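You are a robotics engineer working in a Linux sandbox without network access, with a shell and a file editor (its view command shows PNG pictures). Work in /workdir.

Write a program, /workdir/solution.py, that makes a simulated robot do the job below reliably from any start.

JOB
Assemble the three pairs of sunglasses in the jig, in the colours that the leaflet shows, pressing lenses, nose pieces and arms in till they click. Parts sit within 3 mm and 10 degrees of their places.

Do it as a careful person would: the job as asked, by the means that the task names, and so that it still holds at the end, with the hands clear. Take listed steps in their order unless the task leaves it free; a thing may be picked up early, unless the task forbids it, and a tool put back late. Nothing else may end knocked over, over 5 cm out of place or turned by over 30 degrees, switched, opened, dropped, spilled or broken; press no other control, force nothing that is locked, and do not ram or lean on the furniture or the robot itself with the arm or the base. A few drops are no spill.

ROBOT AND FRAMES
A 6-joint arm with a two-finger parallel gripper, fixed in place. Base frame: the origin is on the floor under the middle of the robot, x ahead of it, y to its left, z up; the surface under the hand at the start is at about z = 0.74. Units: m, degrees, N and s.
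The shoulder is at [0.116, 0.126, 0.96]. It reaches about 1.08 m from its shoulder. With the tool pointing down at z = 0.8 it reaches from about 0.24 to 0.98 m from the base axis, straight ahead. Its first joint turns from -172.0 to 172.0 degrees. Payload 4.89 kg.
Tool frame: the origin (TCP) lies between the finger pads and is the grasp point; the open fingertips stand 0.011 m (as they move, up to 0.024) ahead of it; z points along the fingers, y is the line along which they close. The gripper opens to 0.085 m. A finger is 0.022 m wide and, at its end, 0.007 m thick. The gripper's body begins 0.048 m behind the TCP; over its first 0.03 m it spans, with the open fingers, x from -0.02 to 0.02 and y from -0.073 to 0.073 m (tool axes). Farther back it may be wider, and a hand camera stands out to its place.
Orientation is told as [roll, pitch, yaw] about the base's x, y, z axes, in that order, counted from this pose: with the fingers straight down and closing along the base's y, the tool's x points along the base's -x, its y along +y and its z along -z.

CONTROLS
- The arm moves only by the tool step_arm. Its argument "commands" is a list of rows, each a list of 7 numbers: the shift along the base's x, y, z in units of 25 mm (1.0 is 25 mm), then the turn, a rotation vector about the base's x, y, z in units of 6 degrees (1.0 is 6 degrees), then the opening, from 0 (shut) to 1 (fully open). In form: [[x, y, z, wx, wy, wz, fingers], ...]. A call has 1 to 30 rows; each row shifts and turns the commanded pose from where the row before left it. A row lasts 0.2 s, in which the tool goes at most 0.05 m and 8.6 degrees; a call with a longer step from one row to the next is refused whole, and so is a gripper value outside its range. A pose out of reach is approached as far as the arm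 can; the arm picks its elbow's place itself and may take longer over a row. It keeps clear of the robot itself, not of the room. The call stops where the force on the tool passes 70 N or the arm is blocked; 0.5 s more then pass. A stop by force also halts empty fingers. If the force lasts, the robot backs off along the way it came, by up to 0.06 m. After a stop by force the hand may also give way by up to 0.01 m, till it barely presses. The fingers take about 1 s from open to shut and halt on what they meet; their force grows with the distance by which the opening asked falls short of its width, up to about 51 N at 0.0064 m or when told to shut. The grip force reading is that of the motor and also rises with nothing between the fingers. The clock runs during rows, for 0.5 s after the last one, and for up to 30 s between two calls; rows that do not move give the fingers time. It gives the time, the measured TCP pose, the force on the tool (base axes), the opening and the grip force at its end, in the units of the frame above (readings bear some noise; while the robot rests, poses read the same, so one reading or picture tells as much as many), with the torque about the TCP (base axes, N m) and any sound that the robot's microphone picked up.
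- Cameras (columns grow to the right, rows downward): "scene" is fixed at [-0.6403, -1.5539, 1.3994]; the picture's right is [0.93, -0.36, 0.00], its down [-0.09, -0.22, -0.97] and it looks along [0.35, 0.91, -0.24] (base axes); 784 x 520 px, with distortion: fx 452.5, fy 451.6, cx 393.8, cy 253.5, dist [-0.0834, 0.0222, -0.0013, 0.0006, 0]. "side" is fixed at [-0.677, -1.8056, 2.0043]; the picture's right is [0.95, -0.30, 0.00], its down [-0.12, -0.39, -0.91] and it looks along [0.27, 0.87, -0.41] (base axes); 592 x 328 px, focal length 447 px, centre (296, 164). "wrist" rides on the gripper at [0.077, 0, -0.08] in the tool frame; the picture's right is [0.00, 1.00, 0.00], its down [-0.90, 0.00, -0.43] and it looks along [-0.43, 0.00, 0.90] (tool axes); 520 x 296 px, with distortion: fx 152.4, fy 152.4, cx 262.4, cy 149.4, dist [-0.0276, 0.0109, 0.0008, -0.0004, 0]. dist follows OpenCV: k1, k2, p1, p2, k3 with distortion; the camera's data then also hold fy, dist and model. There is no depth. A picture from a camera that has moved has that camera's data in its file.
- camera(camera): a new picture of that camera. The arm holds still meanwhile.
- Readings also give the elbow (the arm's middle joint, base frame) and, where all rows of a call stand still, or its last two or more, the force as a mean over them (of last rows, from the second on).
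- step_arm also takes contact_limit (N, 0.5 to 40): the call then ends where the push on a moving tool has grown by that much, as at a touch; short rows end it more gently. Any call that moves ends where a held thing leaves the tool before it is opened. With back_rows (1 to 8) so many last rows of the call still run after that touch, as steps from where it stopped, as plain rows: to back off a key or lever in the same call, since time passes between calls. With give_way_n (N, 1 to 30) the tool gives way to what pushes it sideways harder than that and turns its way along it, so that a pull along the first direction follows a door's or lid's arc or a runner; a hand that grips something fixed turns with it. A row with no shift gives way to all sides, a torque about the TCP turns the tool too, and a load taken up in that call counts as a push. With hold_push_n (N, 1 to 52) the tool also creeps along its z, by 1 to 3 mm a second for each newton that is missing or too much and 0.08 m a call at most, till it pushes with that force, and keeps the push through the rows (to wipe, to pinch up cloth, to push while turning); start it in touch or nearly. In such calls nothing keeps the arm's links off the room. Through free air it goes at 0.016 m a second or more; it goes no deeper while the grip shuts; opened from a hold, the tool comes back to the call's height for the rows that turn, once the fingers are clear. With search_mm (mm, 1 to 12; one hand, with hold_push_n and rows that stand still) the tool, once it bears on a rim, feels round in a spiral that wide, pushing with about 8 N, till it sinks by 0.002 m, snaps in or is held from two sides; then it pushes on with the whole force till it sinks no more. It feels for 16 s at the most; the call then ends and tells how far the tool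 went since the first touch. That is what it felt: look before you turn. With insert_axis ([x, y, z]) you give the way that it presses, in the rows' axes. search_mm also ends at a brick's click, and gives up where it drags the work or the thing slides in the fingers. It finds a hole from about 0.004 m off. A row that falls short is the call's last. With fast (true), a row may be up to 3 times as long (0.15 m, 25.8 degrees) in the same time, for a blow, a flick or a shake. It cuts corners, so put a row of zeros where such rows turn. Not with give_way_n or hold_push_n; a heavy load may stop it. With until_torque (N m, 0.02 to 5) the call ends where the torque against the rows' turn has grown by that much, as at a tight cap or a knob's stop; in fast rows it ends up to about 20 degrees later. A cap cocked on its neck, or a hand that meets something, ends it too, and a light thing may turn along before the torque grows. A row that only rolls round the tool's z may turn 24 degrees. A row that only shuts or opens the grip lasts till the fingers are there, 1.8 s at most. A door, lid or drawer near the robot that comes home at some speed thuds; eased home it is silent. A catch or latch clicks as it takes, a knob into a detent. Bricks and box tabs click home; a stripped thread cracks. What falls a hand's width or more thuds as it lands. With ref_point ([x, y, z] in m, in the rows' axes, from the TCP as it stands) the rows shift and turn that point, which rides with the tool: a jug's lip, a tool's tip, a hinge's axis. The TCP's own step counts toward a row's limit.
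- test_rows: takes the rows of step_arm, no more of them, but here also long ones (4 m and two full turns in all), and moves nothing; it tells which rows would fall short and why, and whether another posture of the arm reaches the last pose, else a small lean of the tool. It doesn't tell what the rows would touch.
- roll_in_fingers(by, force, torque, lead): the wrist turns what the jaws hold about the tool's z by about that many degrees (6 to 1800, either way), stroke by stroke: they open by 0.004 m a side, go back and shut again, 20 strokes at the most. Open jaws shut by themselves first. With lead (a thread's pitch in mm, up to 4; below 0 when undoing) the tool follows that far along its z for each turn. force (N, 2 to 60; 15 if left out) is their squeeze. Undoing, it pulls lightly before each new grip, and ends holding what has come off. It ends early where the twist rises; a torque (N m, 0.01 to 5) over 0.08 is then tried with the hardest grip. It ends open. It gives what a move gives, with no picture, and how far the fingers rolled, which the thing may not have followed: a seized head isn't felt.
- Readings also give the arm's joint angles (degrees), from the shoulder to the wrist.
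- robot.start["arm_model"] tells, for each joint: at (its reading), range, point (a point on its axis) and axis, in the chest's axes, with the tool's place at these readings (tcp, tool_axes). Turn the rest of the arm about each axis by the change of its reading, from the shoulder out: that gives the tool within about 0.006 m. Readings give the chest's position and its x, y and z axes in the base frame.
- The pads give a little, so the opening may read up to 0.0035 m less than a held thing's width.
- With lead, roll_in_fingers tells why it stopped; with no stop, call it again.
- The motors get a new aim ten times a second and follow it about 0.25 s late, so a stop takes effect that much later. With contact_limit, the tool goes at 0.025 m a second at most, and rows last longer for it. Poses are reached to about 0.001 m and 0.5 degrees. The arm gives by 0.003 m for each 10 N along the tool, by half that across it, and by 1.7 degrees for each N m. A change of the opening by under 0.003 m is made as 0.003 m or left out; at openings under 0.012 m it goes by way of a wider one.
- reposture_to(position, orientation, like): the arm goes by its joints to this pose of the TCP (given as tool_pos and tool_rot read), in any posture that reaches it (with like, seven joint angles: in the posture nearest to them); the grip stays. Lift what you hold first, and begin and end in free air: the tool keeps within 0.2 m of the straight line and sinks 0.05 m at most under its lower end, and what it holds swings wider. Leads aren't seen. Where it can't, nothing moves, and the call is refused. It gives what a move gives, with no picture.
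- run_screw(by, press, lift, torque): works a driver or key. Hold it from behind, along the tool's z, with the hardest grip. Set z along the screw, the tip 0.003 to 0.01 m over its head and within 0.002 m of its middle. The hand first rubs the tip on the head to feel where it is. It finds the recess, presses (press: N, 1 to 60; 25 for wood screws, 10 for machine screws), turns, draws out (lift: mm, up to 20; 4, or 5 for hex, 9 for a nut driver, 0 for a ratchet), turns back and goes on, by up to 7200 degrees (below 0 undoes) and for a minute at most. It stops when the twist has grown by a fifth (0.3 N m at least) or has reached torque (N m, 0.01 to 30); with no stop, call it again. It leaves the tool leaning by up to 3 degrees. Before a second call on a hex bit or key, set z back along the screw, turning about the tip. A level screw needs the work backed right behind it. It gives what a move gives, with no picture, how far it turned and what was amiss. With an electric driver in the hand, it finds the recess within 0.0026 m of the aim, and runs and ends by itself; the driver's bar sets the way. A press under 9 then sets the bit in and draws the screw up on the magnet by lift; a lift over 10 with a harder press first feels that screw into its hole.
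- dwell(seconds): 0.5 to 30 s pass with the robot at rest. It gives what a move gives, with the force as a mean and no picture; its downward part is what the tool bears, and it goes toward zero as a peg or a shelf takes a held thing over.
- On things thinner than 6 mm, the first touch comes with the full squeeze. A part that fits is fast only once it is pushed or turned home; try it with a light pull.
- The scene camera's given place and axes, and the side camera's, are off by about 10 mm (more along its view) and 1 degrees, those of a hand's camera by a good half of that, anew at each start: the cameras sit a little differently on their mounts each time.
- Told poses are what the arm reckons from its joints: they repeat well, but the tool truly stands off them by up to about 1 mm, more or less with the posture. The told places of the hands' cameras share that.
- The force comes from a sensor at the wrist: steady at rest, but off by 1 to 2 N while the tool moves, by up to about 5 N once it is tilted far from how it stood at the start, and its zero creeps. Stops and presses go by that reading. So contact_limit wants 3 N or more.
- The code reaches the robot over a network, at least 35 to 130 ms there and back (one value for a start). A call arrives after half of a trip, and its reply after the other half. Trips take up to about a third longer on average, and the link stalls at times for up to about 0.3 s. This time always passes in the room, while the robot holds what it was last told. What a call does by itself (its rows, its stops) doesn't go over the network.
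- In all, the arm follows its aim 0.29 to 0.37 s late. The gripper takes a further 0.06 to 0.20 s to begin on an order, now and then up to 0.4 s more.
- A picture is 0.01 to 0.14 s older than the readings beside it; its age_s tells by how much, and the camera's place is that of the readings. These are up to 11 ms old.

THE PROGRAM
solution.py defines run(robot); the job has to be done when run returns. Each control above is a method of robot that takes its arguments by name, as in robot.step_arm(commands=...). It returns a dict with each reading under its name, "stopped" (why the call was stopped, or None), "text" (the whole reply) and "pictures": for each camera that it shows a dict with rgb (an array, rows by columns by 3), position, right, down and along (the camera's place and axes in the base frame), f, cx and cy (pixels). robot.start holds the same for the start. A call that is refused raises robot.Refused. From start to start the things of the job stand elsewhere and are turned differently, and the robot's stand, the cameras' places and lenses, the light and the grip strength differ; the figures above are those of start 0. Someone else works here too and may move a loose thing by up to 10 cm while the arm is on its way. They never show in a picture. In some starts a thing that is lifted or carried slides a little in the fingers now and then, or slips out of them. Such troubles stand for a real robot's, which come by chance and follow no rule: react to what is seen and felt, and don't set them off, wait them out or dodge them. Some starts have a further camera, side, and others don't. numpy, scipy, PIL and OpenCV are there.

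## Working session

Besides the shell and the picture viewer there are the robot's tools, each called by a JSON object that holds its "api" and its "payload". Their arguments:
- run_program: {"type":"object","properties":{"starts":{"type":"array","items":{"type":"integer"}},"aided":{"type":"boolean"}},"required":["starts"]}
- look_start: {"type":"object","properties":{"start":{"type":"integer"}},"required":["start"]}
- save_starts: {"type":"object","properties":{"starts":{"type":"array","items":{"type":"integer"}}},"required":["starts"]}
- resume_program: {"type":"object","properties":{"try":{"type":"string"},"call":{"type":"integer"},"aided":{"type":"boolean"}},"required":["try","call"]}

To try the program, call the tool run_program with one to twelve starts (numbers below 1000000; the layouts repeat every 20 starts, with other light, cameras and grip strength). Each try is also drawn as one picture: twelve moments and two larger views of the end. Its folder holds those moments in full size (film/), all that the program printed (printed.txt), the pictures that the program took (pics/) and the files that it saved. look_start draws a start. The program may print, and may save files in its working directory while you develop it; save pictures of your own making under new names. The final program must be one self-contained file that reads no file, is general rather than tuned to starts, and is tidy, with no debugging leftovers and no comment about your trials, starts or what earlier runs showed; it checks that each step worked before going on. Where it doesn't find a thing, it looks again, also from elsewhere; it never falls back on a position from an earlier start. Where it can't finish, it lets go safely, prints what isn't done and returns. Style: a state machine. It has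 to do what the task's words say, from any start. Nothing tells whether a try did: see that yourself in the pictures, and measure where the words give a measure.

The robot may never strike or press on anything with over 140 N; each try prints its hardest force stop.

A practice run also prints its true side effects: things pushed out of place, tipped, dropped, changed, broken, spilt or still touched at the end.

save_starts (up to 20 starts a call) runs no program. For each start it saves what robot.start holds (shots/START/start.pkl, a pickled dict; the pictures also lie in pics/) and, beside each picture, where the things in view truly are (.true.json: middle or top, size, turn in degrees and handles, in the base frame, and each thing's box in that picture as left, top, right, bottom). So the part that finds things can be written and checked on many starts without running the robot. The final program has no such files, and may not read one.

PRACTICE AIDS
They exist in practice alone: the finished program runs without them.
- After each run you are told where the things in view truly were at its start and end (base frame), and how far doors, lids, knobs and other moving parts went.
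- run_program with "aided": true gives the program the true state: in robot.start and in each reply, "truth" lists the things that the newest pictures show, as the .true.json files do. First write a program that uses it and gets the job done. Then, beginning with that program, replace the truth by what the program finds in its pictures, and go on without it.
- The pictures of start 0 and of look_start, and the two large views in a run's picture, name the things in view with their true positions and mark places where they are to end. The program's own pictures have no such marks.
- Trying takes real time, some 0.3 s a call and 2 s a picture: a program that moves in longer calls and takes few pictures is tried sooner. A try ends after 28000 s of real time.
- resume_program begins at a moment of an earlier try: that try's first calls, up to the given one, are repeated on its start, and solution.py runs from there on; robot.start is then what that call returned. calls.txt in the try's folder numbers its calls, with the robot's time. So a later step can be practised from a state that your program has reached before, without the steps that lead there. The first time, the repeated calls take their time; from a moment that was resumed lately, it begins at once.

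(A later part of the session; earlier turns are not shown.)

```bash
cd /workdir && cat src/50_bench.py src/27_leaflet.py src/25_fixtures.py; dev/mk.sh dev/dbg.py; df -h /workdir | tail -1; ls runs | tail -30
```

```text
# ---------------------------------------------------------------- the bench

SEARCH_LOOKS = (240, -60, 0), (210, 0, 15)
# How a look may be changed where there is no room for it, the slightest change first.
OTHER_LOOKS = sorted(
    itertools.product(range(0, 200, 20), (0, -40, 40, -90, 90), (0, -15, -30, -50)),
    key=lambda change: change[0] + abs(change[1]) - 1.5 * change[2])
WRIST_BOXES = [(-46, 46, -46, 46, -290, -75), (20, 108, -38, 38, -135, -58)]    # wrist, camera


@dataclass(eq=False)
class Part:
    kind: Kind
    shade: np.ndarray       # the darkest that it has looked, since glints only brighten it
    pose: np.ndarray
    quality: float
    fitted: bool = False

    def colour(self):
        return colour_name(self.shade, self.kind.palette)

    def middle(self):
        return apply(self.pose, self.kind.solid.middle)

    def repeats(self, other):
        """Whether this is another sighting of a part, rather than one that lies on top of it."""
        relative, solid = inverse(other.pose) @ self.pose, self.kind.solid
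        body, edge = apply(relative, solid.body), apply(relative, solid.points)
        inside = (solid.height_at(body[:, :2]) > 0) & (abs(body[:, 2]) < 6)
        if inside.mean() < 0.2 and np.linalg.norm(other.middle() - self.middle()) > 22:
            return False
        return (self.quality < self.kind.least_quality + 0.04
                or (self.colour() == other.colour() and not other.fitted)
                or cdist(edge[:, :2], solid.points[:, :2]).min(1).mean() < 3)


class Bench:
    """What is known to be on the table, and how the hand gets about and looks at it."""

    def __init__(self, hand):
        self.hand, self.parts, self.table, self.left_edge = hand, [], TABLE_ABOUT, np.inf
        self.jig = self.board = self.rack = self.leaflet = self.grey = None
        self.lenience = 0.0     # how much less clearly than usual a part may show

    def posts(self):
        return [self.board @ post for post in POSTS]

    def slots(self):
        return [self.rack @ slot for slot in SLOTS]

    def blocks(self):
        return [(PLATE, self.jig), (BOARD, self.board), (RACK, self.rack)]

    def fixtures(self):
        return self.blocks() + [(LOCATORS, self.jig)] + [(POST, post) for post in self.posts()]

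    def ground(self, kind, points):
        """The level of what such a part could lie on at these points; brinks don't count."""
        level = np.full(len(points), self.table)
        for solid, pose in self.fixtures() + [
                (part.kind.solid, part.pose) for part in self.parts
                if is_level(part.pose) and (part.fitted or part.kind is not kind)]:
            xy = apply(inverse(pose), points)[:, :2]
            height = solid.height_at(xy + 1.5 * np.sign(xy))
            level = np.maximum(level, (height > 0) * (pose[2, 3] + solid.floor + height))
        return level

    def settled(self, kind, pose):
        """How a part comes to rest, straight over or under a pose."""
        solid = kind.solid
        skin = np.vstack([solid.points, solid.body * [1, 1, 0] + [0, 0, solid.floor - kind.bulge]])
        skin, middle = apply(pose, skin[::1 + len(skin) // 400]), apply(pose, solid.body.mean(0))
        rise, *slope = linprog([1, 0, 0], -np.c_[np.ones(len(skin)), (skin - middle)[:, :2]],
                               skin[:, 2] - self.ground(kind, skin),
                               bounds=[(None, None)] + 2 * [(-0.6, 0.6)]).x
        tilt = turn(*np.degrees(np.arctan([slope[1], -slope[0]])))
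        return shift(z=rise) @ shift(*middle) @ tilt @ shift(*-middle) @ pose

    def is_on_jig(self, part):
        body = apply(inverse(self.jig) @ part.pose, part.kind.solid.body)
        return PLATE.height_at(body[:, :2]).any()

    def vacant(self, part, pose):
        """Whether a part could lie at a pose without coming near another."""
        body = apply(pose, part.kind.solid.body)[:, :2]
        return all(cdist(body, apply(other.pose, other.kind.solid.body)[:, :2]).min() > 6
                   for other in self.parts if other is not part)

    def ways_out(self, part):
        """Shifts that could free a part, those first that lead to open ground without climbing."""
        body = apply(part.pose, part.kind.solid.body)
        compass = np.array([apply(turn(z=heading), [1, 0, 0]) for heading in range(0, 360, 30)])
        rings = np.vstack([radius * compass for radius in (10, 20, 30)])
        around = (body[::1 + len(body) // 40, None] + rings).reshape(-1, 3)

        def effort(way):
            climb = max((self.ground(part.kind, body + share * way) - body[:, 2]).max()
                        for share in (0.25, 0.5, 0.75, 1))
            level = self.ground(part.kind, around + way)
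            return max(climb, 0) + 10 * np.mean(level > np.median(level)) + np.linalg.norm(way) / 50

        ways = [length * way for way in compass for length in (20, 40)
                if self.vacant(part, shift(*length * way) @ part.pose)]
        return sorted(ways, key=effort)

    def obstacles(self, but):
        """All that is in the way; the hand goes among the racked arms only to take one."""
        return (self.fixtures() + [(STAND, self.leaflet)]
                + [(part.kind.solid, part.pose) for part in self.parts if part is not but]
                + [(FULL_RACK, self.rack)] * (but is None))

    def clear(self, tool, opening, margin, but=None, load=()):
        """Whether the hand at this pose, with the boxes of its load, touches nothing."""
        boxes = np.sort(np.reshape(hand_boxes(opening) + WRIST_BOXES + list(load), (-1, 3, 2)))
        boxes = boxes + [-margin, margin]
        corners = apply(tool, box_corners(boxes).reshape(-1, 3))
        if corners[:, 2].min() < self.table or corners[:, 1].max() > self.left_edge:
            return False
        for solid, pose in self.obstacles(but):
            if apart(pose, tool) < solid.radius + 220:
                edges = apply(inverse(tool) @ pose, solid.points)[:, None]
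                if (solid.contains(apply(inverse(pose), corners)).any()
                        or ((edges > boxes[..., 0]) & (edges < boxes[..., 1])).all(2).any()):
                    return False
        return True

    def can_take(self, part, grip):
        """Whether there is room for the fingers to get round a part, and to lift it."""
        take = part.pose @ grip.tool
        lowest = take @ shift(z=-1.0 * grip.grounded)
        return (self.clear(lowest, grip.opening, 0.6, part)
                and self.clear(lowest, grip.width, 0.3, part)
                and self.clear(take @ shift(z=-25), grip.opening, 5.0, part)
                and self.hand.reaches(take) and self.hand.reaches(shift(z=part.kind.lift) @ take))

    def travel(self, goal, part=None, held=None):
        """Goes up, across and down to a pose, as low as is clear for the hand and its part."""
        hand, load = self.hand, []
        if part:
            points = apply(held, part.kind.solid.points)
            load = [np.c_[points.min(0), points.max(0)].ravel()]
        lowest = max(hand.aim[2, 3], goal[2, 3])
        for height in np.arange(lowest, lowest + 400, 12):
            ends = [hand.drawn_in(at_height(end, height)) for end in (hand.aim, goal)]
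            way = hand.path(*ends, 15.0)
            if all(self.clear(pose, opening, 6.0, part, load)
                   for pose in way for opening in {round(hand.opening), round(hand.asked)}):
                break
        else:
            raise NoRoom("there is no clear way")
        for pose in (way[0], way[-1]):
            if height > min(hand.aim[2, 3], goal[2, 3]) and abs(pose - hand.aim).max() > 0.02:
                hand.glide(pose)
        hand.glide(goal)

    def view_of(self, spot, distance, yaw, pitch):
        """Takes a picture of a spot, from as near to the wished-for pose as there is room."""
        self.hand.asked = FULL_OPENING
        for further, swing, nod in OTHER_LOOKS:
            tool = (downward(*spot, yaw + swing, pitch + nod)
                    @ shift(*-apply(self.hand.mount, [0, 0, distance + further])))
            if self.clear(tool, FULL_OPENING, 14.0) and self.hand.reaches(tool):
                self.travel(tool)
                return self.hand.view()
        raise NoRoom("there is no room to look")

    def hides(self, view, part):
        """Whether the leaflet, or the racked arms, stand between the camera and a part."""
        sight = np.linspace(part.middle(), place_of(view.pose), 60)
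        screens = [(STAND, self.leaflet)] + [(FULL_RACK, self.rack)] * (part.kind is not ARMS)
        return any(solid.contains(apply(inverse(pose), sight)).any() for solid, pose in screens)

    def parts_in(self, views, kind, spot, span, least, earlier=()):
        """The parts of a kind that show at least so clearly around a spot."""
        if kind is ARMS:        # any long edge looks much like one
            for view, (solid, pose) in itertools.product(views, self.blocks()):
                view.discount(apply(pose, solid.points))
        sightings = kind.sightings(self, views, spot, span, [part.pose for part in earlier])
        parts, fitted = [], [part for part in self.parts if part.fitted and part.kind is kind]
        for seen in sorted(sightings, key=lambda seen: -seen.quality):
            if seen.quality < least:
                break
            body = apply(seen.pose, (RACKED_ARM if is_standing(seen.pose) else kind.solid).body)
            shade = min((colour_at(body, [view], kind.unlit_share) for view in views), key=sum)
            part = Part(kind, shade / self.grey, seen.pose, seen.quality)
            if (kind.is_plausible(part) and not all(self.hides(view, part) for view in views)
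                    and not any(map(part.repeats, parts + fitted))):
                parts.append(part)
        return parts

    def look_for(self, kind, spot, span, looks, doubt=0.0, earlier=()):
        """Looks around a spot, and notes and returns the parts that were not known."""
        views = [self.view_of(spot, *look) for look in looks]
        least = kind.least_quality - self.lenience - doubt
        parts = self.parts_in(views, kind, spot, span, least, earlier)
        for part, known in itertools.product(parts, self.loose(kind)):
            if (np.linalg.norm(part.middle() - known.middle()) < 7
                    and min(part.quality, known.quality) > kind.least_quality):
                shades = [part.shade] + [known.shade] * (not is_standing(part.pose))
                part.shade = known.shade = min(shades, key=sum)
        self.forget(earlier)
        new = [part for part in parts if not any(map(part.repeats, self.loose(kind)))]
        self.parts += new
        return new

    def look_again(self, part, attempt):
        """Replaces what is known of a loose part by what close looks show."""
        looks = part.kind.swung(part.kind.close_looks(part.pose), attempt)
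        try:
            return self.look_for(part.kind, part.middle(), 24, looks, earlier=[part])
        except NoRoom:
            self.forget([part])
            return []

    def rounds(self, kind, near):
        """The spots and looks of a search of the whole table, beginning where the part may be."""
        store = kind.store(self)
        spots = [apply(self.jig, [x, y, 0])
                 for x in (-150, 20, 190, 310) for y in range(-500, 700, 180)]
        spots = [spot for spot in spots if spot[1] < self.left_edge
                 and not STAND.contains(apply(inverse(self.leaflet), spot + [-60, 0, 5]))]
        quick = ([(near, SEARCH_LOOKS)] * (near is not None)
                 + [(store, np.add(kind.store_looks, (0, swing, 0))) for swing in kind.swings]
                 + [(spot, kind.close_looks(np.eye(4))) for spot in kind.hideouts(self)]
                 + [(spot, SEARCH_LOOKS[1:]) for spot in spots])
        thorough = [(spot, SEARCH_LOOKS) for spot in spots]
        start = store if near is None else near
        return [stop for stops in (quick, thorough)
                for stop in sorted(stops, key=lambda stop: np.linalg.norm(stop[0] - start))]

    def seek(self, kind, enough, attempt=0, near=None):
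        """Searches until enough(parts of this kind), checking doubtful finds from close by."""
        for spot, looks in self.rounds(kind, near):
            with contextlib.suppress(NoRoom):
                for part in self.look_for(kind, spot, 130, kind.swung(looks, attempt), kind.doubt):
                    doubtful = len(looks) == 1 or part.quality < kind.least_quality + 0.1
                    if doubtful or near is not None:
                        self.look_again(part, attempt)
            if enough(self.loose(kind)):
                return True
        return False

    def loose(self, kind):
        return [part for part in self.parts if part.kind is kind and not part.fitted]

    def forget(self, parts):
        self.parts = [part for part in self.parts if part not in parts]
# ---------------------------------------------------------------- reading the leaflet

# The drawing of the finished job: the jig's outline, and the step from one pair to the next.
DRAWN_OUTLINE = np.array([[41.1, 6.4], [14.8, -54.9], [11.6, -54.5], [-51.9, -5.4],
                          [-25.9, 56.2], [-22.3, 56.5]])
DRAWN_JIG = Solid([(DRAWN_OUTLINE, 0.2)], 2.0, floor=-0.2, crisp_top=True)
DRAWING_ON_PAGE, DRAWN_STEP = shift(-82, 25), np.array([21.2, -16.4, 0])
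DRAWN_LENS = np.linspace([-17.5, 33.0, 0], [-21.0, 25.5, 0], 12)
DRAWN_ARM = np.linspace([-7.0, 38.1, 0], [12.0, 38.1, 0], 20)
BLANK_PAPER = DRAWN_ARM + [6, 10, 0]


def named_once_each(colours, palette):
    """Shares out a palette's names among as many colours, whatever the light they are seen in."""
    light = np.exp(np.log(np.add(colours, 1e-3)).mean() - np.log(list(palette.values())).mean())
    (gap, names), (next_gap, _), *_ = sorted(
        (sum(colour_gap(seen / light, palette[name]) for seen, name in zip(colours, order)), order)
        for order in itertools.permutations(palette))
    if next_gap < gap + 0.1:
        raise Setback("the leaflet's colours can't be told apart")
    return names


def read_colours(leaflet, view):
    """The colours of plastic and lenses for each pair, from the near nest to the far one."""
    found = search(DRAWN_JIG, view, leaflet @ DRAWING_ON_PAGE, (50, 50), 1.5, range(-6, 7, 3))
    seen = best_fit(DRAWN_JIG, leading(found, 3), [view], (10, 10, 10, 2, 2, 2), WIDE)
    if seen.quality < 0.5:
        raise Setback("the leaflet's drawing is not to be seen")
    plastics, tints = [], []
    for nest in range(len(NESTS)):
        paper, arm, lens = (colour_at(apply(seen.pose, points + nest * DRAWN_STEP), [view], 50)
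                            for points in (BLANK_PAPER, DRAWN_ARM, DRAWN_LENS))
        plastics.append(arm / paper)
        tints.append(lens / paper)
    return list(zip(named_once_each(plastics, PLASTICS), named_once_each(tints, TINTS)))
# ---------------------------------------------------------------- the jig and the camera's mount

def sight_jig(view, table):
    ahead = shift(view.tool[0, 3] + 80, view.tool[1, 3], table)
    found = search(PLATE, view, ahead, (280, 280), 4.0, range(-90, 90, 3))
    plates = [fit(PLATE, guess, [view], AFLOAT).pose for guess in leading(found, 4)]
    return best_fit(LOCATORS, [plate @ turn(z=yaw) for plate in plates for yaw in (0, 180)],
                    [view], AFLOAT, FINE)


def sight_fixture(solid, views, jig):
    """The lens board or the rack; they stand in a row with the jig, to its right."""
    found = search(solid, views[-1], jig @ shift(y=-320), (70, 170), 3.0, range(-9, 10, 3))
    return best_fit(solid, leading(found, 4), views)


def sight_leaflet(views, jig):
    """The leaflet leans back on its stand, somewhere behind the jig."""
    found = [seen for x in range(120, 480, 14) for yaw in range(-32, 33, 4)
             for seen in search(LEAFLET, views[-1], jig @ shift(x) @ turn(z=yaw) @ ON_STAND,
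                                (0, 240), 6.0, [0])]
    return best_fit(LEAFLET, leading(found, 5), views)


def left_edge(view, jig):
    """The y up to which the hand may go: where the table's colour ends, a wall may begin."""
    strips = [apply(jig, [[x, y, 0] for x in range(-150, 50, 5)]) for y in range(200, 900, 10)]
    colours = unit(np.array([colour_at(strip, [view]) for strip in strips]))
    alike = np.linalg.norm(colours - np.median(colours[:20], axis=0), axis=1) < 0.07
    return strips[np.flatnonzero(alike).max(initial=20)][:, 1].min() - 10


def calibrate(views, jig):
    """Finds the camera's true place on the hand, and the jig's, whose height has been felt."""
    sightings = []
    for view in views:
        found = [seen for z in (-8, 0, 8)
                 for seen in search(LOCATORS, view, shift(z=z) @ jig, (30, 30), 2.0, [0])]
        sightings.append(best_fit(LOCATORS, leading(found, 2), [view], AFLOAT))
    shown = [(view, seen.pose) for view, seen in zip(views, sightings) if seen.quality > 0.4]
    if len(shown) < len(views) - 1:
        raise Setback("the jig doesn't show clearly")
    values = np.zeros(12)
    for scale in (50, 50, 1, 0.8):
        traces = [Trace(view, LOCATORS.edges_from(view.eye(pose)), pose, 1.5)
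                  for view, pose in shown]

        def misses(numbers):
            return np.concatenate([
                trace.misses(moved(jig, numbers[6:]), moved(trace.view.told, numbers[:6]))
                for trace in traces])

        values = robust_solve(misses, np.concatenate([trace.strength for trace in traces]),
                              values, (20, 20, 20, 3, 3, 3) + LEVEL, scale)
        correction, found = moved(np.eye(4), values[:6]), moved(jig, values[6:])
        if scale <= 1:
            shown = [(view.correct(correction), found) for view in views]
    if fit(LOCATORS, found, views, LEVEL, (1.5,)).quality < 0.5:
        raise Setback("the pictures of the jig don't agree")
    return correction, found
2175 solution.py
/dev/vda        252G  9.3G   72G  12% /
036_start38
036_start39
037_start26
037_start27
037_start28
037_start29
037_start31
037_start33
038_start104
038_start105
038_start110
038_start112
038_start114
038_start115
039_start110
039_start115
040_start115
040_start41
040_start42
040_start43
040_start46
040_start47
041_start43
042_start41
043_start43
044_start41
045_start43
046_start46
047_start47
048_start42
```

{"api": "run_program", "payload": {"starts": [110,115,120,121,122,123]}}

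```text
start 110: the program ran to its end; ended at 1359 s after 911 calls; force stops 1, the hardest at 70 N; side effects: none; picture: runs/049_start110/film.png
truly, at the start (base frame, m): black frame middle [0.77, 0.223, 0.747], turned -179.0 degrees; red frame middle [0.54, 0.039, 0.747], turned -150.0 degrees; white frame middle [0.714, 0.069, 0.747], turned 175.0 degrees; green lens middle [0.557, -0.364, 0.763], turned -84.0 degrees; green lens middle [0.655, -0.442, 0.763], turned -89.0 degrees; brown lens middle [0.595, -0.448, 0.749], turned -98.0 degrees; brown lens middle [0.735, -0.372, 0.763], turned -90.0 degrees; blue lens middle [0.649, -0.374, 0.763], turned -95.0 degrees; blue lens middle [0.735, -0.437, 0.763], turned -90.0 degrees; nose piece middle [0.612, 0.213, 0.745], turned -114.0 degrees; nose piece middle [0.515, 0.146, 0.745], turned 45.0 degrees; black arm middle [0.71, -0.561, 0.814], turned 0.0 degrees; black arm middle [0.59, -0.561, 0.814], turned 0.0 degrees; red arm middle [0.55, -0.561, 0.814], turned 0.0 degrees; red arm middle [0.67, -0.561, 0.814], turned 0.0 degrees; white arm middle [0.63, -0.561, 0.814], turned 0.0 degrees
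truly, at the end (base frame, m): black frame middle [0.74, -0.169, 0.757], turned -90.0 degrees; red frame middle [0.655, -0.169, 0.757], turned -90.0 degrees; white frame middle [0.57, -0.171, 0.757], turned -89.0 degrees; green lens middle [0.74, -0.203, 0.754], turned -91.0 degrees; green lens middle [0.74, -0.135, 0.754], turned -89.0 degrees; brown lens middle [0.655, -0.135, 0.754], turned -90.0 degrees; brown lens middle [0.655, -0.203, 0.754], turned -91.0 degrees; blue lens middle [0.57, -0.205, 0.754], turned -87.0 degrees; blue lens middle [0.569, -0.137, 0.754], turned -90.0 degrees; nose piece middle [0.573, -0.171, 0.76], turned -88.0 degrees; nose piece middle [0.743, -0.169, 0.76], turned -90.0 degrees; nose piece middle [0.658, -0.169, 0.76], turned -91.0 degrees; black arm middle [0.74, -0.236, 0.823], turned -90.0 degrees; black arm middle [0.74, -0.103, 0.823], turned -90.0 degrees; red arm middle [0.655, -0.103, 0.823], turned -90.0 degrees; red arm middle [0.655, -0.236, 0.823], turned -90.0 degrees
All three pairs are assembled.

start 115: the program ran to its end; ended at 1745 s after 1080 calls; force stops 0; side effects: none; picture: runs/049_start115/film.png
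truly, at the start (base frame, m): black frame middle [0.596, 0.123, 0.747], turned 178.0 degrees; red frame middle [0.642, 0.503, 0.747], turned -135.0 degrees; white frame middle [0.793, 0.223, 0.747], turned -109.0 degrees; green lens middle [0.515, -0.222, 0.763], turned -90.0 degrees; green lens middle [0.576, -0.297, 0.757], turned -90.0 degrees; brown lens middle [0.515, -0.296, 0.763], turned -80.0 degrees; brown lens middle [0.685, -0.222, 0.763], turned -90.0 degrees; blue lens middle [0.596, -0.219, 0.763], turned -96.0 degrees; blue lens middle [0.685, -0.287, 0.763], turned -90.0 degrees; nose piece middle [0.549, 0.271, 0.745], turned -28.0 degrees; nose piece middle [0.62, 0.321, 0.745], turned 114.0 degrees; nose piece middle [0.414, 0.174, 0.745], turned -158.0 degrees; black arm middle [0.66, -0.411, 0.814], turned 0.0 degrees; black arm middle [0.54, -0.411, 0.814], turned 0.0 degrees; red arm middle [0.5, -0.411, 0.814], turned 0.0 degrees; red arm middle [0.62, -0.411, 0.814], turned 0.0 degrees
truly, at the end (base frame, m): black frame middle [0.69, -0.021, 0.757], turned -90.0 degrees; red frame middle [0.605, -0.02, 0.757], turned -91.0 degrees; white frame middle [0.52, -0.021, 0.757], turned -89.0 degrees; green lens middle [0.69, 0.013, 0.754], turned -91.0 degrees; green lens middle [0.69, -0.055, 0.754], turned -92.0 degrees; brown lens middle [0.605, 0.014, 0.754], turned -91.0 degrees; brown lens middle [0.604, -0.054, 0.754], turned -93.0 degrees; blue lens middle [0.52, -0.055, 0.754], turned -90.0 degrees; blue lens middle [0.519, 0.013, 0.754], turned -89.0 degrees; nose piece middle [0.693, -0.021, 0.76], turned -90.0 degrees; nose piece middle [0.608, -0.021, 0.76], turned -88.0 degrees; nose piece middle [0.523, -0.021, 0.76],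 turned -88.0 degrees; black arm middle [0.689, -0.088, 0.823], turned -90.0 degrees; black arm middle [0.69, 0.046, 0.823], turned -90.0 degrees; red arm middle [0.606, 0.047, 0.823], turned -91.0 degrees; red arm middle [0.604, -0.087, 0.823], turned -90.0 degrees
859s align nose piece of pair 2: it slipped out of the fingers
1127s gauge red arm of pair 2: a move was stopped: stopped in row 7: the held thing left the tool; th
1337s gauge black arm of pair 3: a move was stopped: stopped in row 10: the held thing left the tool; t
All three pairs are assembled.

start 120: the program ran to its end; ended at 2093 s after 1333 calls; force stops 1, the hardest at 70 N; side effects: none; picture: runs/049_start120/film.png
truly, at the start (base frame, m): black frame middle [0.517, 0.097, 0.747], turned -91.0 degrees; red frame middle [0.656, 0.114, 0.747], turned 25.0 degrees; white frame middle [0.851, 0.084, 0.747], turned 99.0 degrees; green lens middle [0.647, -0.308, 0.749], turned -90.0 degrees; green lens middle [0.702, -0.392, 0.763], turned -93.0 degrees; brown lens middle [0.616, -0.396, 0.763], turned -97.0 degrees; brown lens middle [0.785, -0.322, 0.763], turned -90.0 degrees; blue lens middle [0.708, -0.315, 0.763], turned -98.0 degrees; blue lens middle [0.789, -0.388, 0.763], turned -88.0 degrees; nose piece middle [0.629, 0.316, 0.745], turned 172.0 degrees; nose piece middle [0.61, 0.367, 0.745], turned -48.0 degrees; nose piece middle [0.862, -0.021, 0.745], turned 60.0 degrees; black arm middle [0.76, -0.511, 0.814], turned 0.0 degrees; black arm middle [0.64, -0.511, 0.814], turned 0.0 degrees; red arm middle [0.6, -0.511, 0.814], turned 0.0 degrees; red arm middle [0.72, -0.511, 0.814], turned 0.0 degrees
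truly, at the end (base frame, m): black frame middle [0.789, -0.121, 0.757], turned -90.0 degrees; red frame middle [0.705, -0.12, 0.757], turned -90.0 degrees; white frame middle [0.62, -0.121, 0.757], turned -90.0 degrees; green lens middle [0.789, -0.155, 0.754], turned -89.0 degrees; green lens middle [0.789, -0.087, 0.754], turned -90.0 degrees; brown lens middle [0.705, -0.086, 0.754], turned -92.0 degrees; brown lens middle [0.705, -0.154, 0.754], turned -89.0 degrees; blue lens middle [0.62, -0.155, 0.754], turned -90.0 degrees; blue lens middle [0.62, -0.087, 0.754], turned -89.0 degrees; nose piece middle [0.623, -0.121, 0.76], turned -89.0 degrees; nose piece middle [0.708, -0.12, 0.76], turned -90.0 degrees; nose piece middle [0.792, -0.12, 0.76], turned -93.0 degrees; black arm middle [0.789, -0.187, 0.823], turned -90.0 degrees; black arm middle [0.79, -0.054, 0.823], turned -88.0 degrees; red arm middle [0.705, -0.053, 0.823], turned -88.0 degrees; red arm middle [0.705, -0.187, 0.823], turned -90.0 degrees
295s align red frame of pair 2: a move was stopped: stopped in row 11: the held thing left the tool; t
436s set_aside red frame of pair 2: a move was stopped: stopped in row 5: the held thing left the tool; th
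646s set_aside blue lens of pair 1: a move was stopped: stopped in row 3: the held thing left the tool; th
1352s set_in black arm of pair 3: it doesn't go into its seat
1478s align red arm of pair 2: a move was stopped: stopped in row 3: the held thing left the tool; th
1635s gauge red arm of pair 2: a move was stopped: stopped in row 9: the held thing left the tool; th
1843s gauge black arm of pair 3: a move was stopped: stopped in row 6: the held thing left the tool; th
All three pairs are assembled.

start 121: the program ran to its end; ended at 1405 s after 882 calls; force stops 0; side effects: none; picture: runs/049_start121/film.png
truly, at the start (base frame, m): black frame middle [0.696, 0.134, 0.747], turned -93.0 degrees; red frame middle [0.588, 0.257, 0.747], turned 52.0 degrees; white frame middle [0.924, 0.1, 0.747], turned 21.0 degrees; green lens middle [0.665, -0.273, 0.763], turned -90.0 degrees; green lens middle [0.75, -0.338, 0.763], turned -90.0 degrees; brown lens middle [0.658, -0.349, 0.763], turned -89.0 degrees; brown lens middle [0.83, -0.26, 0.762], turned -91.0 degrees; blue lens middle [0.75, -0.273, 0.763], turned -90.0 degrees; blue lens middle [0.835, -0.344, 0.763], turned -96.0 degrees; nose piece middle [0.78, 0.107, 0.745], turned -4.0 degrees; nose piece middle [0.577, 0.113, 0.745], turned 56.0 degrees; nose piece middle [0.794, 0.272, 0.745], turned 122.0 degrees; black arm middle [0.81, -0.461, 0.814], turned 0.0 degrees; black arm middle [0.69, -0.461, 0.814], turned 0.0 degrees; red arm middle [0.65, -0.461, 0.814], turned 0.0 degrees; red arm middle [0.77, -0.461, 0.814], turned 0.0 degrees
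truly, at the end (base frame, m): black frame middle [0.84, -0.071, 0.757], turned -89.0 degrees; red frame middle [0.755, -0.07, 0.757], turned -90.0 degrees; white frame middle [0.67, -0.07, 0.757], turned -91.0 degrees; green lens middle [0.841, -0.105, 0.754], turned -89.0 degrees; green lens middle [0.839, -0.037, 0.754], turned -89.0 degrees; brown lens middle [0.755, -0.104, 0.754], turned -90.0 degrees; brown lens middle [0.755, -0.036, 0.754], turned -91.0 degrees; blue lens middle [0.669, -0.104, 0.754], turned -91.0 degrees; blue lens middle [0.671, -0.036, 0.754], turned -90.0 degrees; nose piece middle [0.673, -0.07, 0.76], turned -91.0 degrees; nose piece middle [0.758, -0.07, 0.76], turned -89.0 degrees; nose piece middle [0.843, -0.071, 0.76], turned -89.0 degrees; black arm middle [0.841, -0.138, 0.823], turned -88.0 degrees; black arm middle [0.839, -0.004, 0.823], turned -90.0 degrees; red arm middle [0.755, -0.004, 0.823], turned -90.0 degrees; red arm middle [0.755, -0.137, 0.823], turned -89.0 degrees
All three pairs are assembled.

start 122: the program ran to its end; ended at 1428 s after 903 calls; force stops 1, the hardest at 70 N; side effects: none; picture: runs/049_start122/film.png
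truly, at the start (base frame, m): black frame middle [0.628, 0.308, 0.747], turned 70.0 degrees; red frame middle [0.541, 0.155, 0.747], turned -34.0 degrees; white frame middle [0.984, 0.244, 0.747], turned -95.0 degrees; green lens middle [0.609, -0.26, 0.762], turned -94.0 degrees; green lens middle [0.7, -0.337, 0.763], turned -90.0 degrees; brown lens middle [0.615, -0.327, 0.763], turned -85.0 degrees; brown lens middle [0.783, -0.26, 0.763], turned -86.0 degrees; blue lens middle [0.691, -0.264, 0.763], turned -98.0 degrees; blue lens middle [0.781, -0.34, 0.763], turned -93.0 degrees; nose piece middle [0.549, 0.062, 0.745], turned 158.0 degrees; nose piece middle [0.644, 0.138, 0.745], turned -162.0 degrees; nose piece middle [0.829, 0.073, 0.745], turned 83.0 degrees; black arm middle [0.76, -0.461, 0.814], turned 0.0 degrees; black arm middle [0.64, -0.461, 0.814], turned 0.0 degrees; red arm middle [0.6, -0.461, 0.814], turned 0.0 degrees; red arm middle [0.72, -0.461, 0.814], turned 0.0 degrees
truly, at the end (base frame, m): black frame middle [0.79, -0.071, 0.757], turned -90.0 degrees; red frame middle [0.705, -0.07, 0.757], turned -90.0 degrees; white frame middle [0.62, -0.071, 0.757], turned -90.0 degrees; green lens middle [0.79, -0.105, 0.754], turned -90.0 degrees; green lens middle [0.79, -0.037, 0.754], turned -89.0 degrees; brown lens middle [0.705, -0.036, 0.754], turned -90.0 degrees; brown lens middle [0.704, -0.104, 0.754], turned -91.0 degrees; blue lens middle [0.62, -0.105, 0.754], turned -90.0 degrees; blue lens middle [0.62, -0.037, 0.754], turned -91.0 degrees; nose piece middle [0.623, -0.071, 0.76], turned -90.0 degrees; nose piece middle [0.708, -0.07, 0.76], turned -90.0 degrees; nose piece middle [0.792, -0.071, 0.76], turned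 -90.0 degrees; black arm middle [0.789, -0.138, 0.823], turned -90.0 degrees; black arm middle [0.79, -0.004, 0.823], turned -90.0 degrees; red arm middle [0.705, -0.004, 0.823], turned -89.0 degrees; red arm middle [0.704, -0.137, 0.823], turned -90.0 degrees
All three pairs are assembled.

start 123: the program ran to its end; ended at 1285 s after 831 calls; force stops 2, the hardest at 70 N; side effects: none; picture: runs/049_start123/film.png
truly, at the start (base frame, m): black frame middle [0.442, 0.058, 0.747], turned 83.0 degrees; red frame middle [0.472, 0.329, 0.747], turned -111.0 degrees; white frame middle [0.668, 0.241, 0.747], turned -104.0 degrees; green lens middle [0.517, -0.263, 0.763], turned -93.0 degrees; brown lens middle [0.52, -0.342, 0.763], turned -79.0 degrees; blue lens middle [0.603, -0.269, 0.763], turned -82.0 degrees; blue lens middle [0.685, -0.338, 0.763], turned -90.0 degrees; nose piece middle [0.73, 0.044, 0.745], turned -27.0 degrees; nose piece middle [0.541, 0.162, 0.745], turned -157.0 degrees; nose piece middle [0.599, 0.08, 0.745], turned 55.0 degrees; black arm middle [0.66, -0.461, 0.814], turned 0.0 degrees; black arm middle [0.54, -0.461, 0.814], turned 0.0 degrees; red arm middle [0.5, -0.461, 0.814], turned 0.0 degrees; red arm middle [0.62, -0.461, 0.814], turned 0.0 degrees; white arm middle [0.58, -0.461, 0.814], turned 0.0 degrees; white arm middle [0.7, -0.461, 0.814], turned 0.0 degrees
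truly, at the end (base frame, m): black frame middle [0.69, -0.071, 0.757], turned -90.0 degrees; red frame middle [0.605, -0.071, 0.757], turned -90.0 degrees; white frame middle [0.52, -0.07, 0.757], turned -91.0 degrees; green lens middle [0.689, -0.037, 0.754], turned -89.0 degrees; green lens middle [0.69, -0.105, 0.754], turned -90.0 degrees; brown lens middle [0.605, -0.037, 0.754], turned -90.0 degrees; brown lens middle [0.605, -0.105, 0.754], turned -90.0 degrees; blue lens middle [0.521, -0.036, 0.754], turned -90.0 degrees; blue lens middle [0.519, -0.104, 0.754], turned -91.0 degrees; nose piece middle [0.693, -0.071, 0.76], turned -89.0 degrees; nose piece middle [0.523, -0.07, 0.76], turned -91.0 degrees; nose piece middle [0.608, -0.071, 0.76], turned -90.0 degrees; black arm middle [0.69, -0.137, 0.823], turned -89.0 degrees; black arm middle [0.689, -0.004, 0.823], turned -90.0 degrees; red arm middle [0.605, -0.004, 0.823], turned -89.0 degrees; red arm middle [0.605, -0.138, 0.823], turned -89.0 degrees
All three pairs are assembled.
```

```bash
cd /workdir && export OMP_NUM_THREADS=1 OPENBLAS_NUM_THREADS=1 PYTHONPATH=$PYTHONPATH:dev; cat dev/ends.py; python dev/ends.py '049*'; ls runs/049_start120; grep -n -A60 "^\[13[0-9][0-9]s.*align black arm" runs/049_start120/log.txt | cut -c1-190 | head -100
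```

```text
import sys,glob,cv2,numpy as np
ims=[]
for g in sys.argv[1:]:
  for r in sorted(glob.glob('runs/'+g)):
    p=sorted(glob.glob(r+'/pics/*_wrist.png'),key=lambda s:int(s.split('/')[-1].split('_')[0]))
    import os
    k=-3 if os.path.exists(r+'/log.txt') else -2
    row=[cv2.imread(f)[20:270,130:390] for f in p[k:][:2]]
    im=cv2.resize(np.hstack(row),None,fx=1.25,fy=1.25,interpolation=cv2.INTER_CUBIC); cv2.putText(im,r[5:],(3,14),0,0.5,(0,255,255),1); ims.append(im)
while len(ims)%2: ims.append(ims[0]*0)
cv2.imwrite('v/a.png',np.vstack([np.hstack(ims[i:i+2]) for i in range(0,len(ims),2)]))
bench.pk
calls.txt
film
film.png
log.txt
pics
printed.txt
shots00.pk
shots01.pk
shots02.pk
shots03.pk
shots04.pk
solution.py
states.pk
483:[1360s c934] align black arm of pair 3
484-   fit align frame #174 q0.81 [ 789.9 -120.3  750.4] y-89.5 t0.0 d[ 0.2 -0.3  0. ] r[0.  0.  0.5] 
485-[1364s c937] set_in black arm of pair 3
486-   feel True [795.6 -54.3 886.4] y0.7 t1.4 [ 0.9 -0.5  0.5] miss [ 0.7 -0.4  8.9]
487-   push (5, 12) None [795.6 -54.  880.7] y0.7 t1.4 peak [-0.2 -0.6  6.6] miss [ 0.7 -0.1  3.2] 
488-   !! heard: snap [795.6 -54.2 879.6] y0.7 t1.4 [-0.7  0.8 12.2] 4.0
489-   push (54.0, 6) None [795.6 -54.1 879.9] y0.7 t1.3 peak [-0.7  0.8 12.2] miss [ 0.5 -0.2  2.4] 
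490-[1385s c957] check black arm of pair 3
491-[1385s c957] choose black arm of pair 3
492-[1385s c957] locate white arm of pair 1
493-   look #176 arm [ 679.7 -510.2  812.9] 24 
494-      white [9.1 8.5 7. ] q0.91 [ 679.3 -500.   744.9] y-171.1 t89.7 
495-[1391s c962] plan white arm of pair 1
496-   grip [  2. 119.   0.] y116.6 t90.0 4.0 17 0.0 True False take [ 679.9 -505.8  863.8] y89.6 t1.9
497-[1391s c962] pick white arm of pair 1
498-   feel False [ 680.6 -507.6  863.5] y89.8 t1.9 [ 0.9 -0.1  1.1] miss [  52.5 -453.    84.8]
499-   grip 0.0 -> 4.0 44.9N [ 680.5 -507.6  863.5] y89.8 t1.9 [ 1.  -0.2  1.1]
500-[1411s c969] gauge white arm of pair 1
501-   feel True [ 631.4 -247.9  857.7] y0.6 t0.2 [ 0.8 -0.6  1.8] miss [   7.4 -193.8  -15.9]
502-   fit sight_held arm #177 q0.86 [ 635.5 -248.1  760.1] y-89.6 t0.3 d[ 0.  -0.3  0. ] r[-0.4 -0.  -0. ] 
503-   fit sight_held arm #177 q0.99 [ 634.9 -248.1  760.1] y-89.6 t0.4 d[-0.5 -0.  -0. ] r[-0.   0.3  0. ] 
504-[1421s c974] align white arm of pair 1
505-   fit align frame #178 q0.83 [ 619.2 -121.   750.5] y-90.0 t0.0 d[-0.5 -0.9  0. ] r[ 0.   0.  -0.1] 
506-[1424s c977] set_in white arm of pair 1
507-   feel True [623.5 -54.9 874. ] y0.6 t0.7 [0.6 0.1 1.8] miss [ 0.8 -0.6  1.4]
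508-   push (5, 12) None [623.7 -54.8 874. ] y0.6 t0.7 peak [-0.4  0.4  8.9] miss [ 1.  -0.5  1.4] 
509-   !! heard: snap [623.4 -54.7 872.8] y0.6 t0.7 [-0.2  1.3 13.4] 4.0
510-   push (54.0, 6) None [623.4 -54.4 873.3] y0.6 t0.6 peak [-0.2  1.3 13.4] miss [ 0.5 -0.3  0.7] 
511-[1439s c990] check white arm of pair 1
512-[1439s c990] choose white arm of pair 1
513-[1439s c990] locate red arm of pair 2
514-   look #180 arm [ 719.3 -510.4  812.9] 24 
515-      red [6.6 3.  2.4] q0.95 [ 719.4 -500.   744.9] y-176.6 t89.9 
516-[1446s c995] plan red arm of pair 2
517-   grip [  2. 119.   0.] y116.6 t90.0 4.0 17 0.0 True False take [ 719.7 -507.2  863.7] y90.4 t2.5
518-[1446s c995] pick red arm of pair 2
519-   feel False [ 720.7 -505.7  863.6] y90.4 t2.7 [ 0.4 -0.3  1.3] miss [   8.7 -317.7   85. ]
520-   grip 0.0 -> 4.0 45.0N [ 720.7 -505.7  863.6] y90.4 t2.7 [ 0.6 -0.4  1.6]
521-[1466s c1002] gauge red arm of pair 2
522-   feel True [ 634.9 -246.5  857.8] y0.4 t0.6 [ 0.1 -0.5  1.6] miss [-76.  -59.9 -15.7]
523-   fit sight_held arm #181 q0.97 [ 635.8 -247.2  760.5] y-89.7 t0.4 d[-0.  0. -0.] r[-0.1 -0.  -0. ] 
524-   fit sight_held arm #181 q0.98 [ 635.6 -247.2  760.5] y-89.7 t0.3 d[-0.2 -0.  -0. ] r[-0.   0.1 -0. ] 
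525-[1476s c1007] align red arm of pair 2
526-   !! stopped in row 3: the held thing left the tool; the commanded pose is now the measured one [ 711.6 -186.4  890.7] y0.4 t0.5 [-0.4 -0.1  1.5] 0.0
527-   SETBACK a move was stopped: stopped in row 3: the held thing left the tool; the commanded pose is now the measured one
528-[1478s c1009] recover red arm of pair 2
529-[1480s c1011] choose red arm of pair 2
530-[1480s c1011] search red arm of pair 2
531-   look #183 arm [ 711.6 -186.4  739.9] 130 
532-      white [12.4  7.8  8.1] q0.83 [ 664.5 -252.6  744.3] y9.7 t9.5 
533-   look #186 arm [ 644.9 -187.6  755.4] 24 
534-      red [7.6 1.8 2.1] q0.83 [ 665.2 -253.   744.3] y9.8 t9.5 
535-   cpu 13
536-[1505s c1026] choose red arm of pair 2
537-[1505s c1026] locate red arm of pair 2
538-   look #189 arm [ 645.5 -188.   755.4] 24 
539-      red [7.6 1.8 2.1] q0.83 [ 665.  -252.5  744.3] y9.9 t9.5 
540-[1525s c1035] plan red arm of pair 2
541-   grip [ -0.3  48.  -23.1] y90.0 t0.7 9.927868852459017 23.927868852459017 2.0 False True take [ 657.6 -209.6  775. ] y-80.1 t9.5
542-[1525s c1035] pick red arm of pair 2
543-   fit pick arm #190 q0.93 [ 665.3 -252.7  744.3] y-80.3 t80.5 d[ 0.3 -0.2  0. ] r[-0.  -0.  -0.1] 
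```

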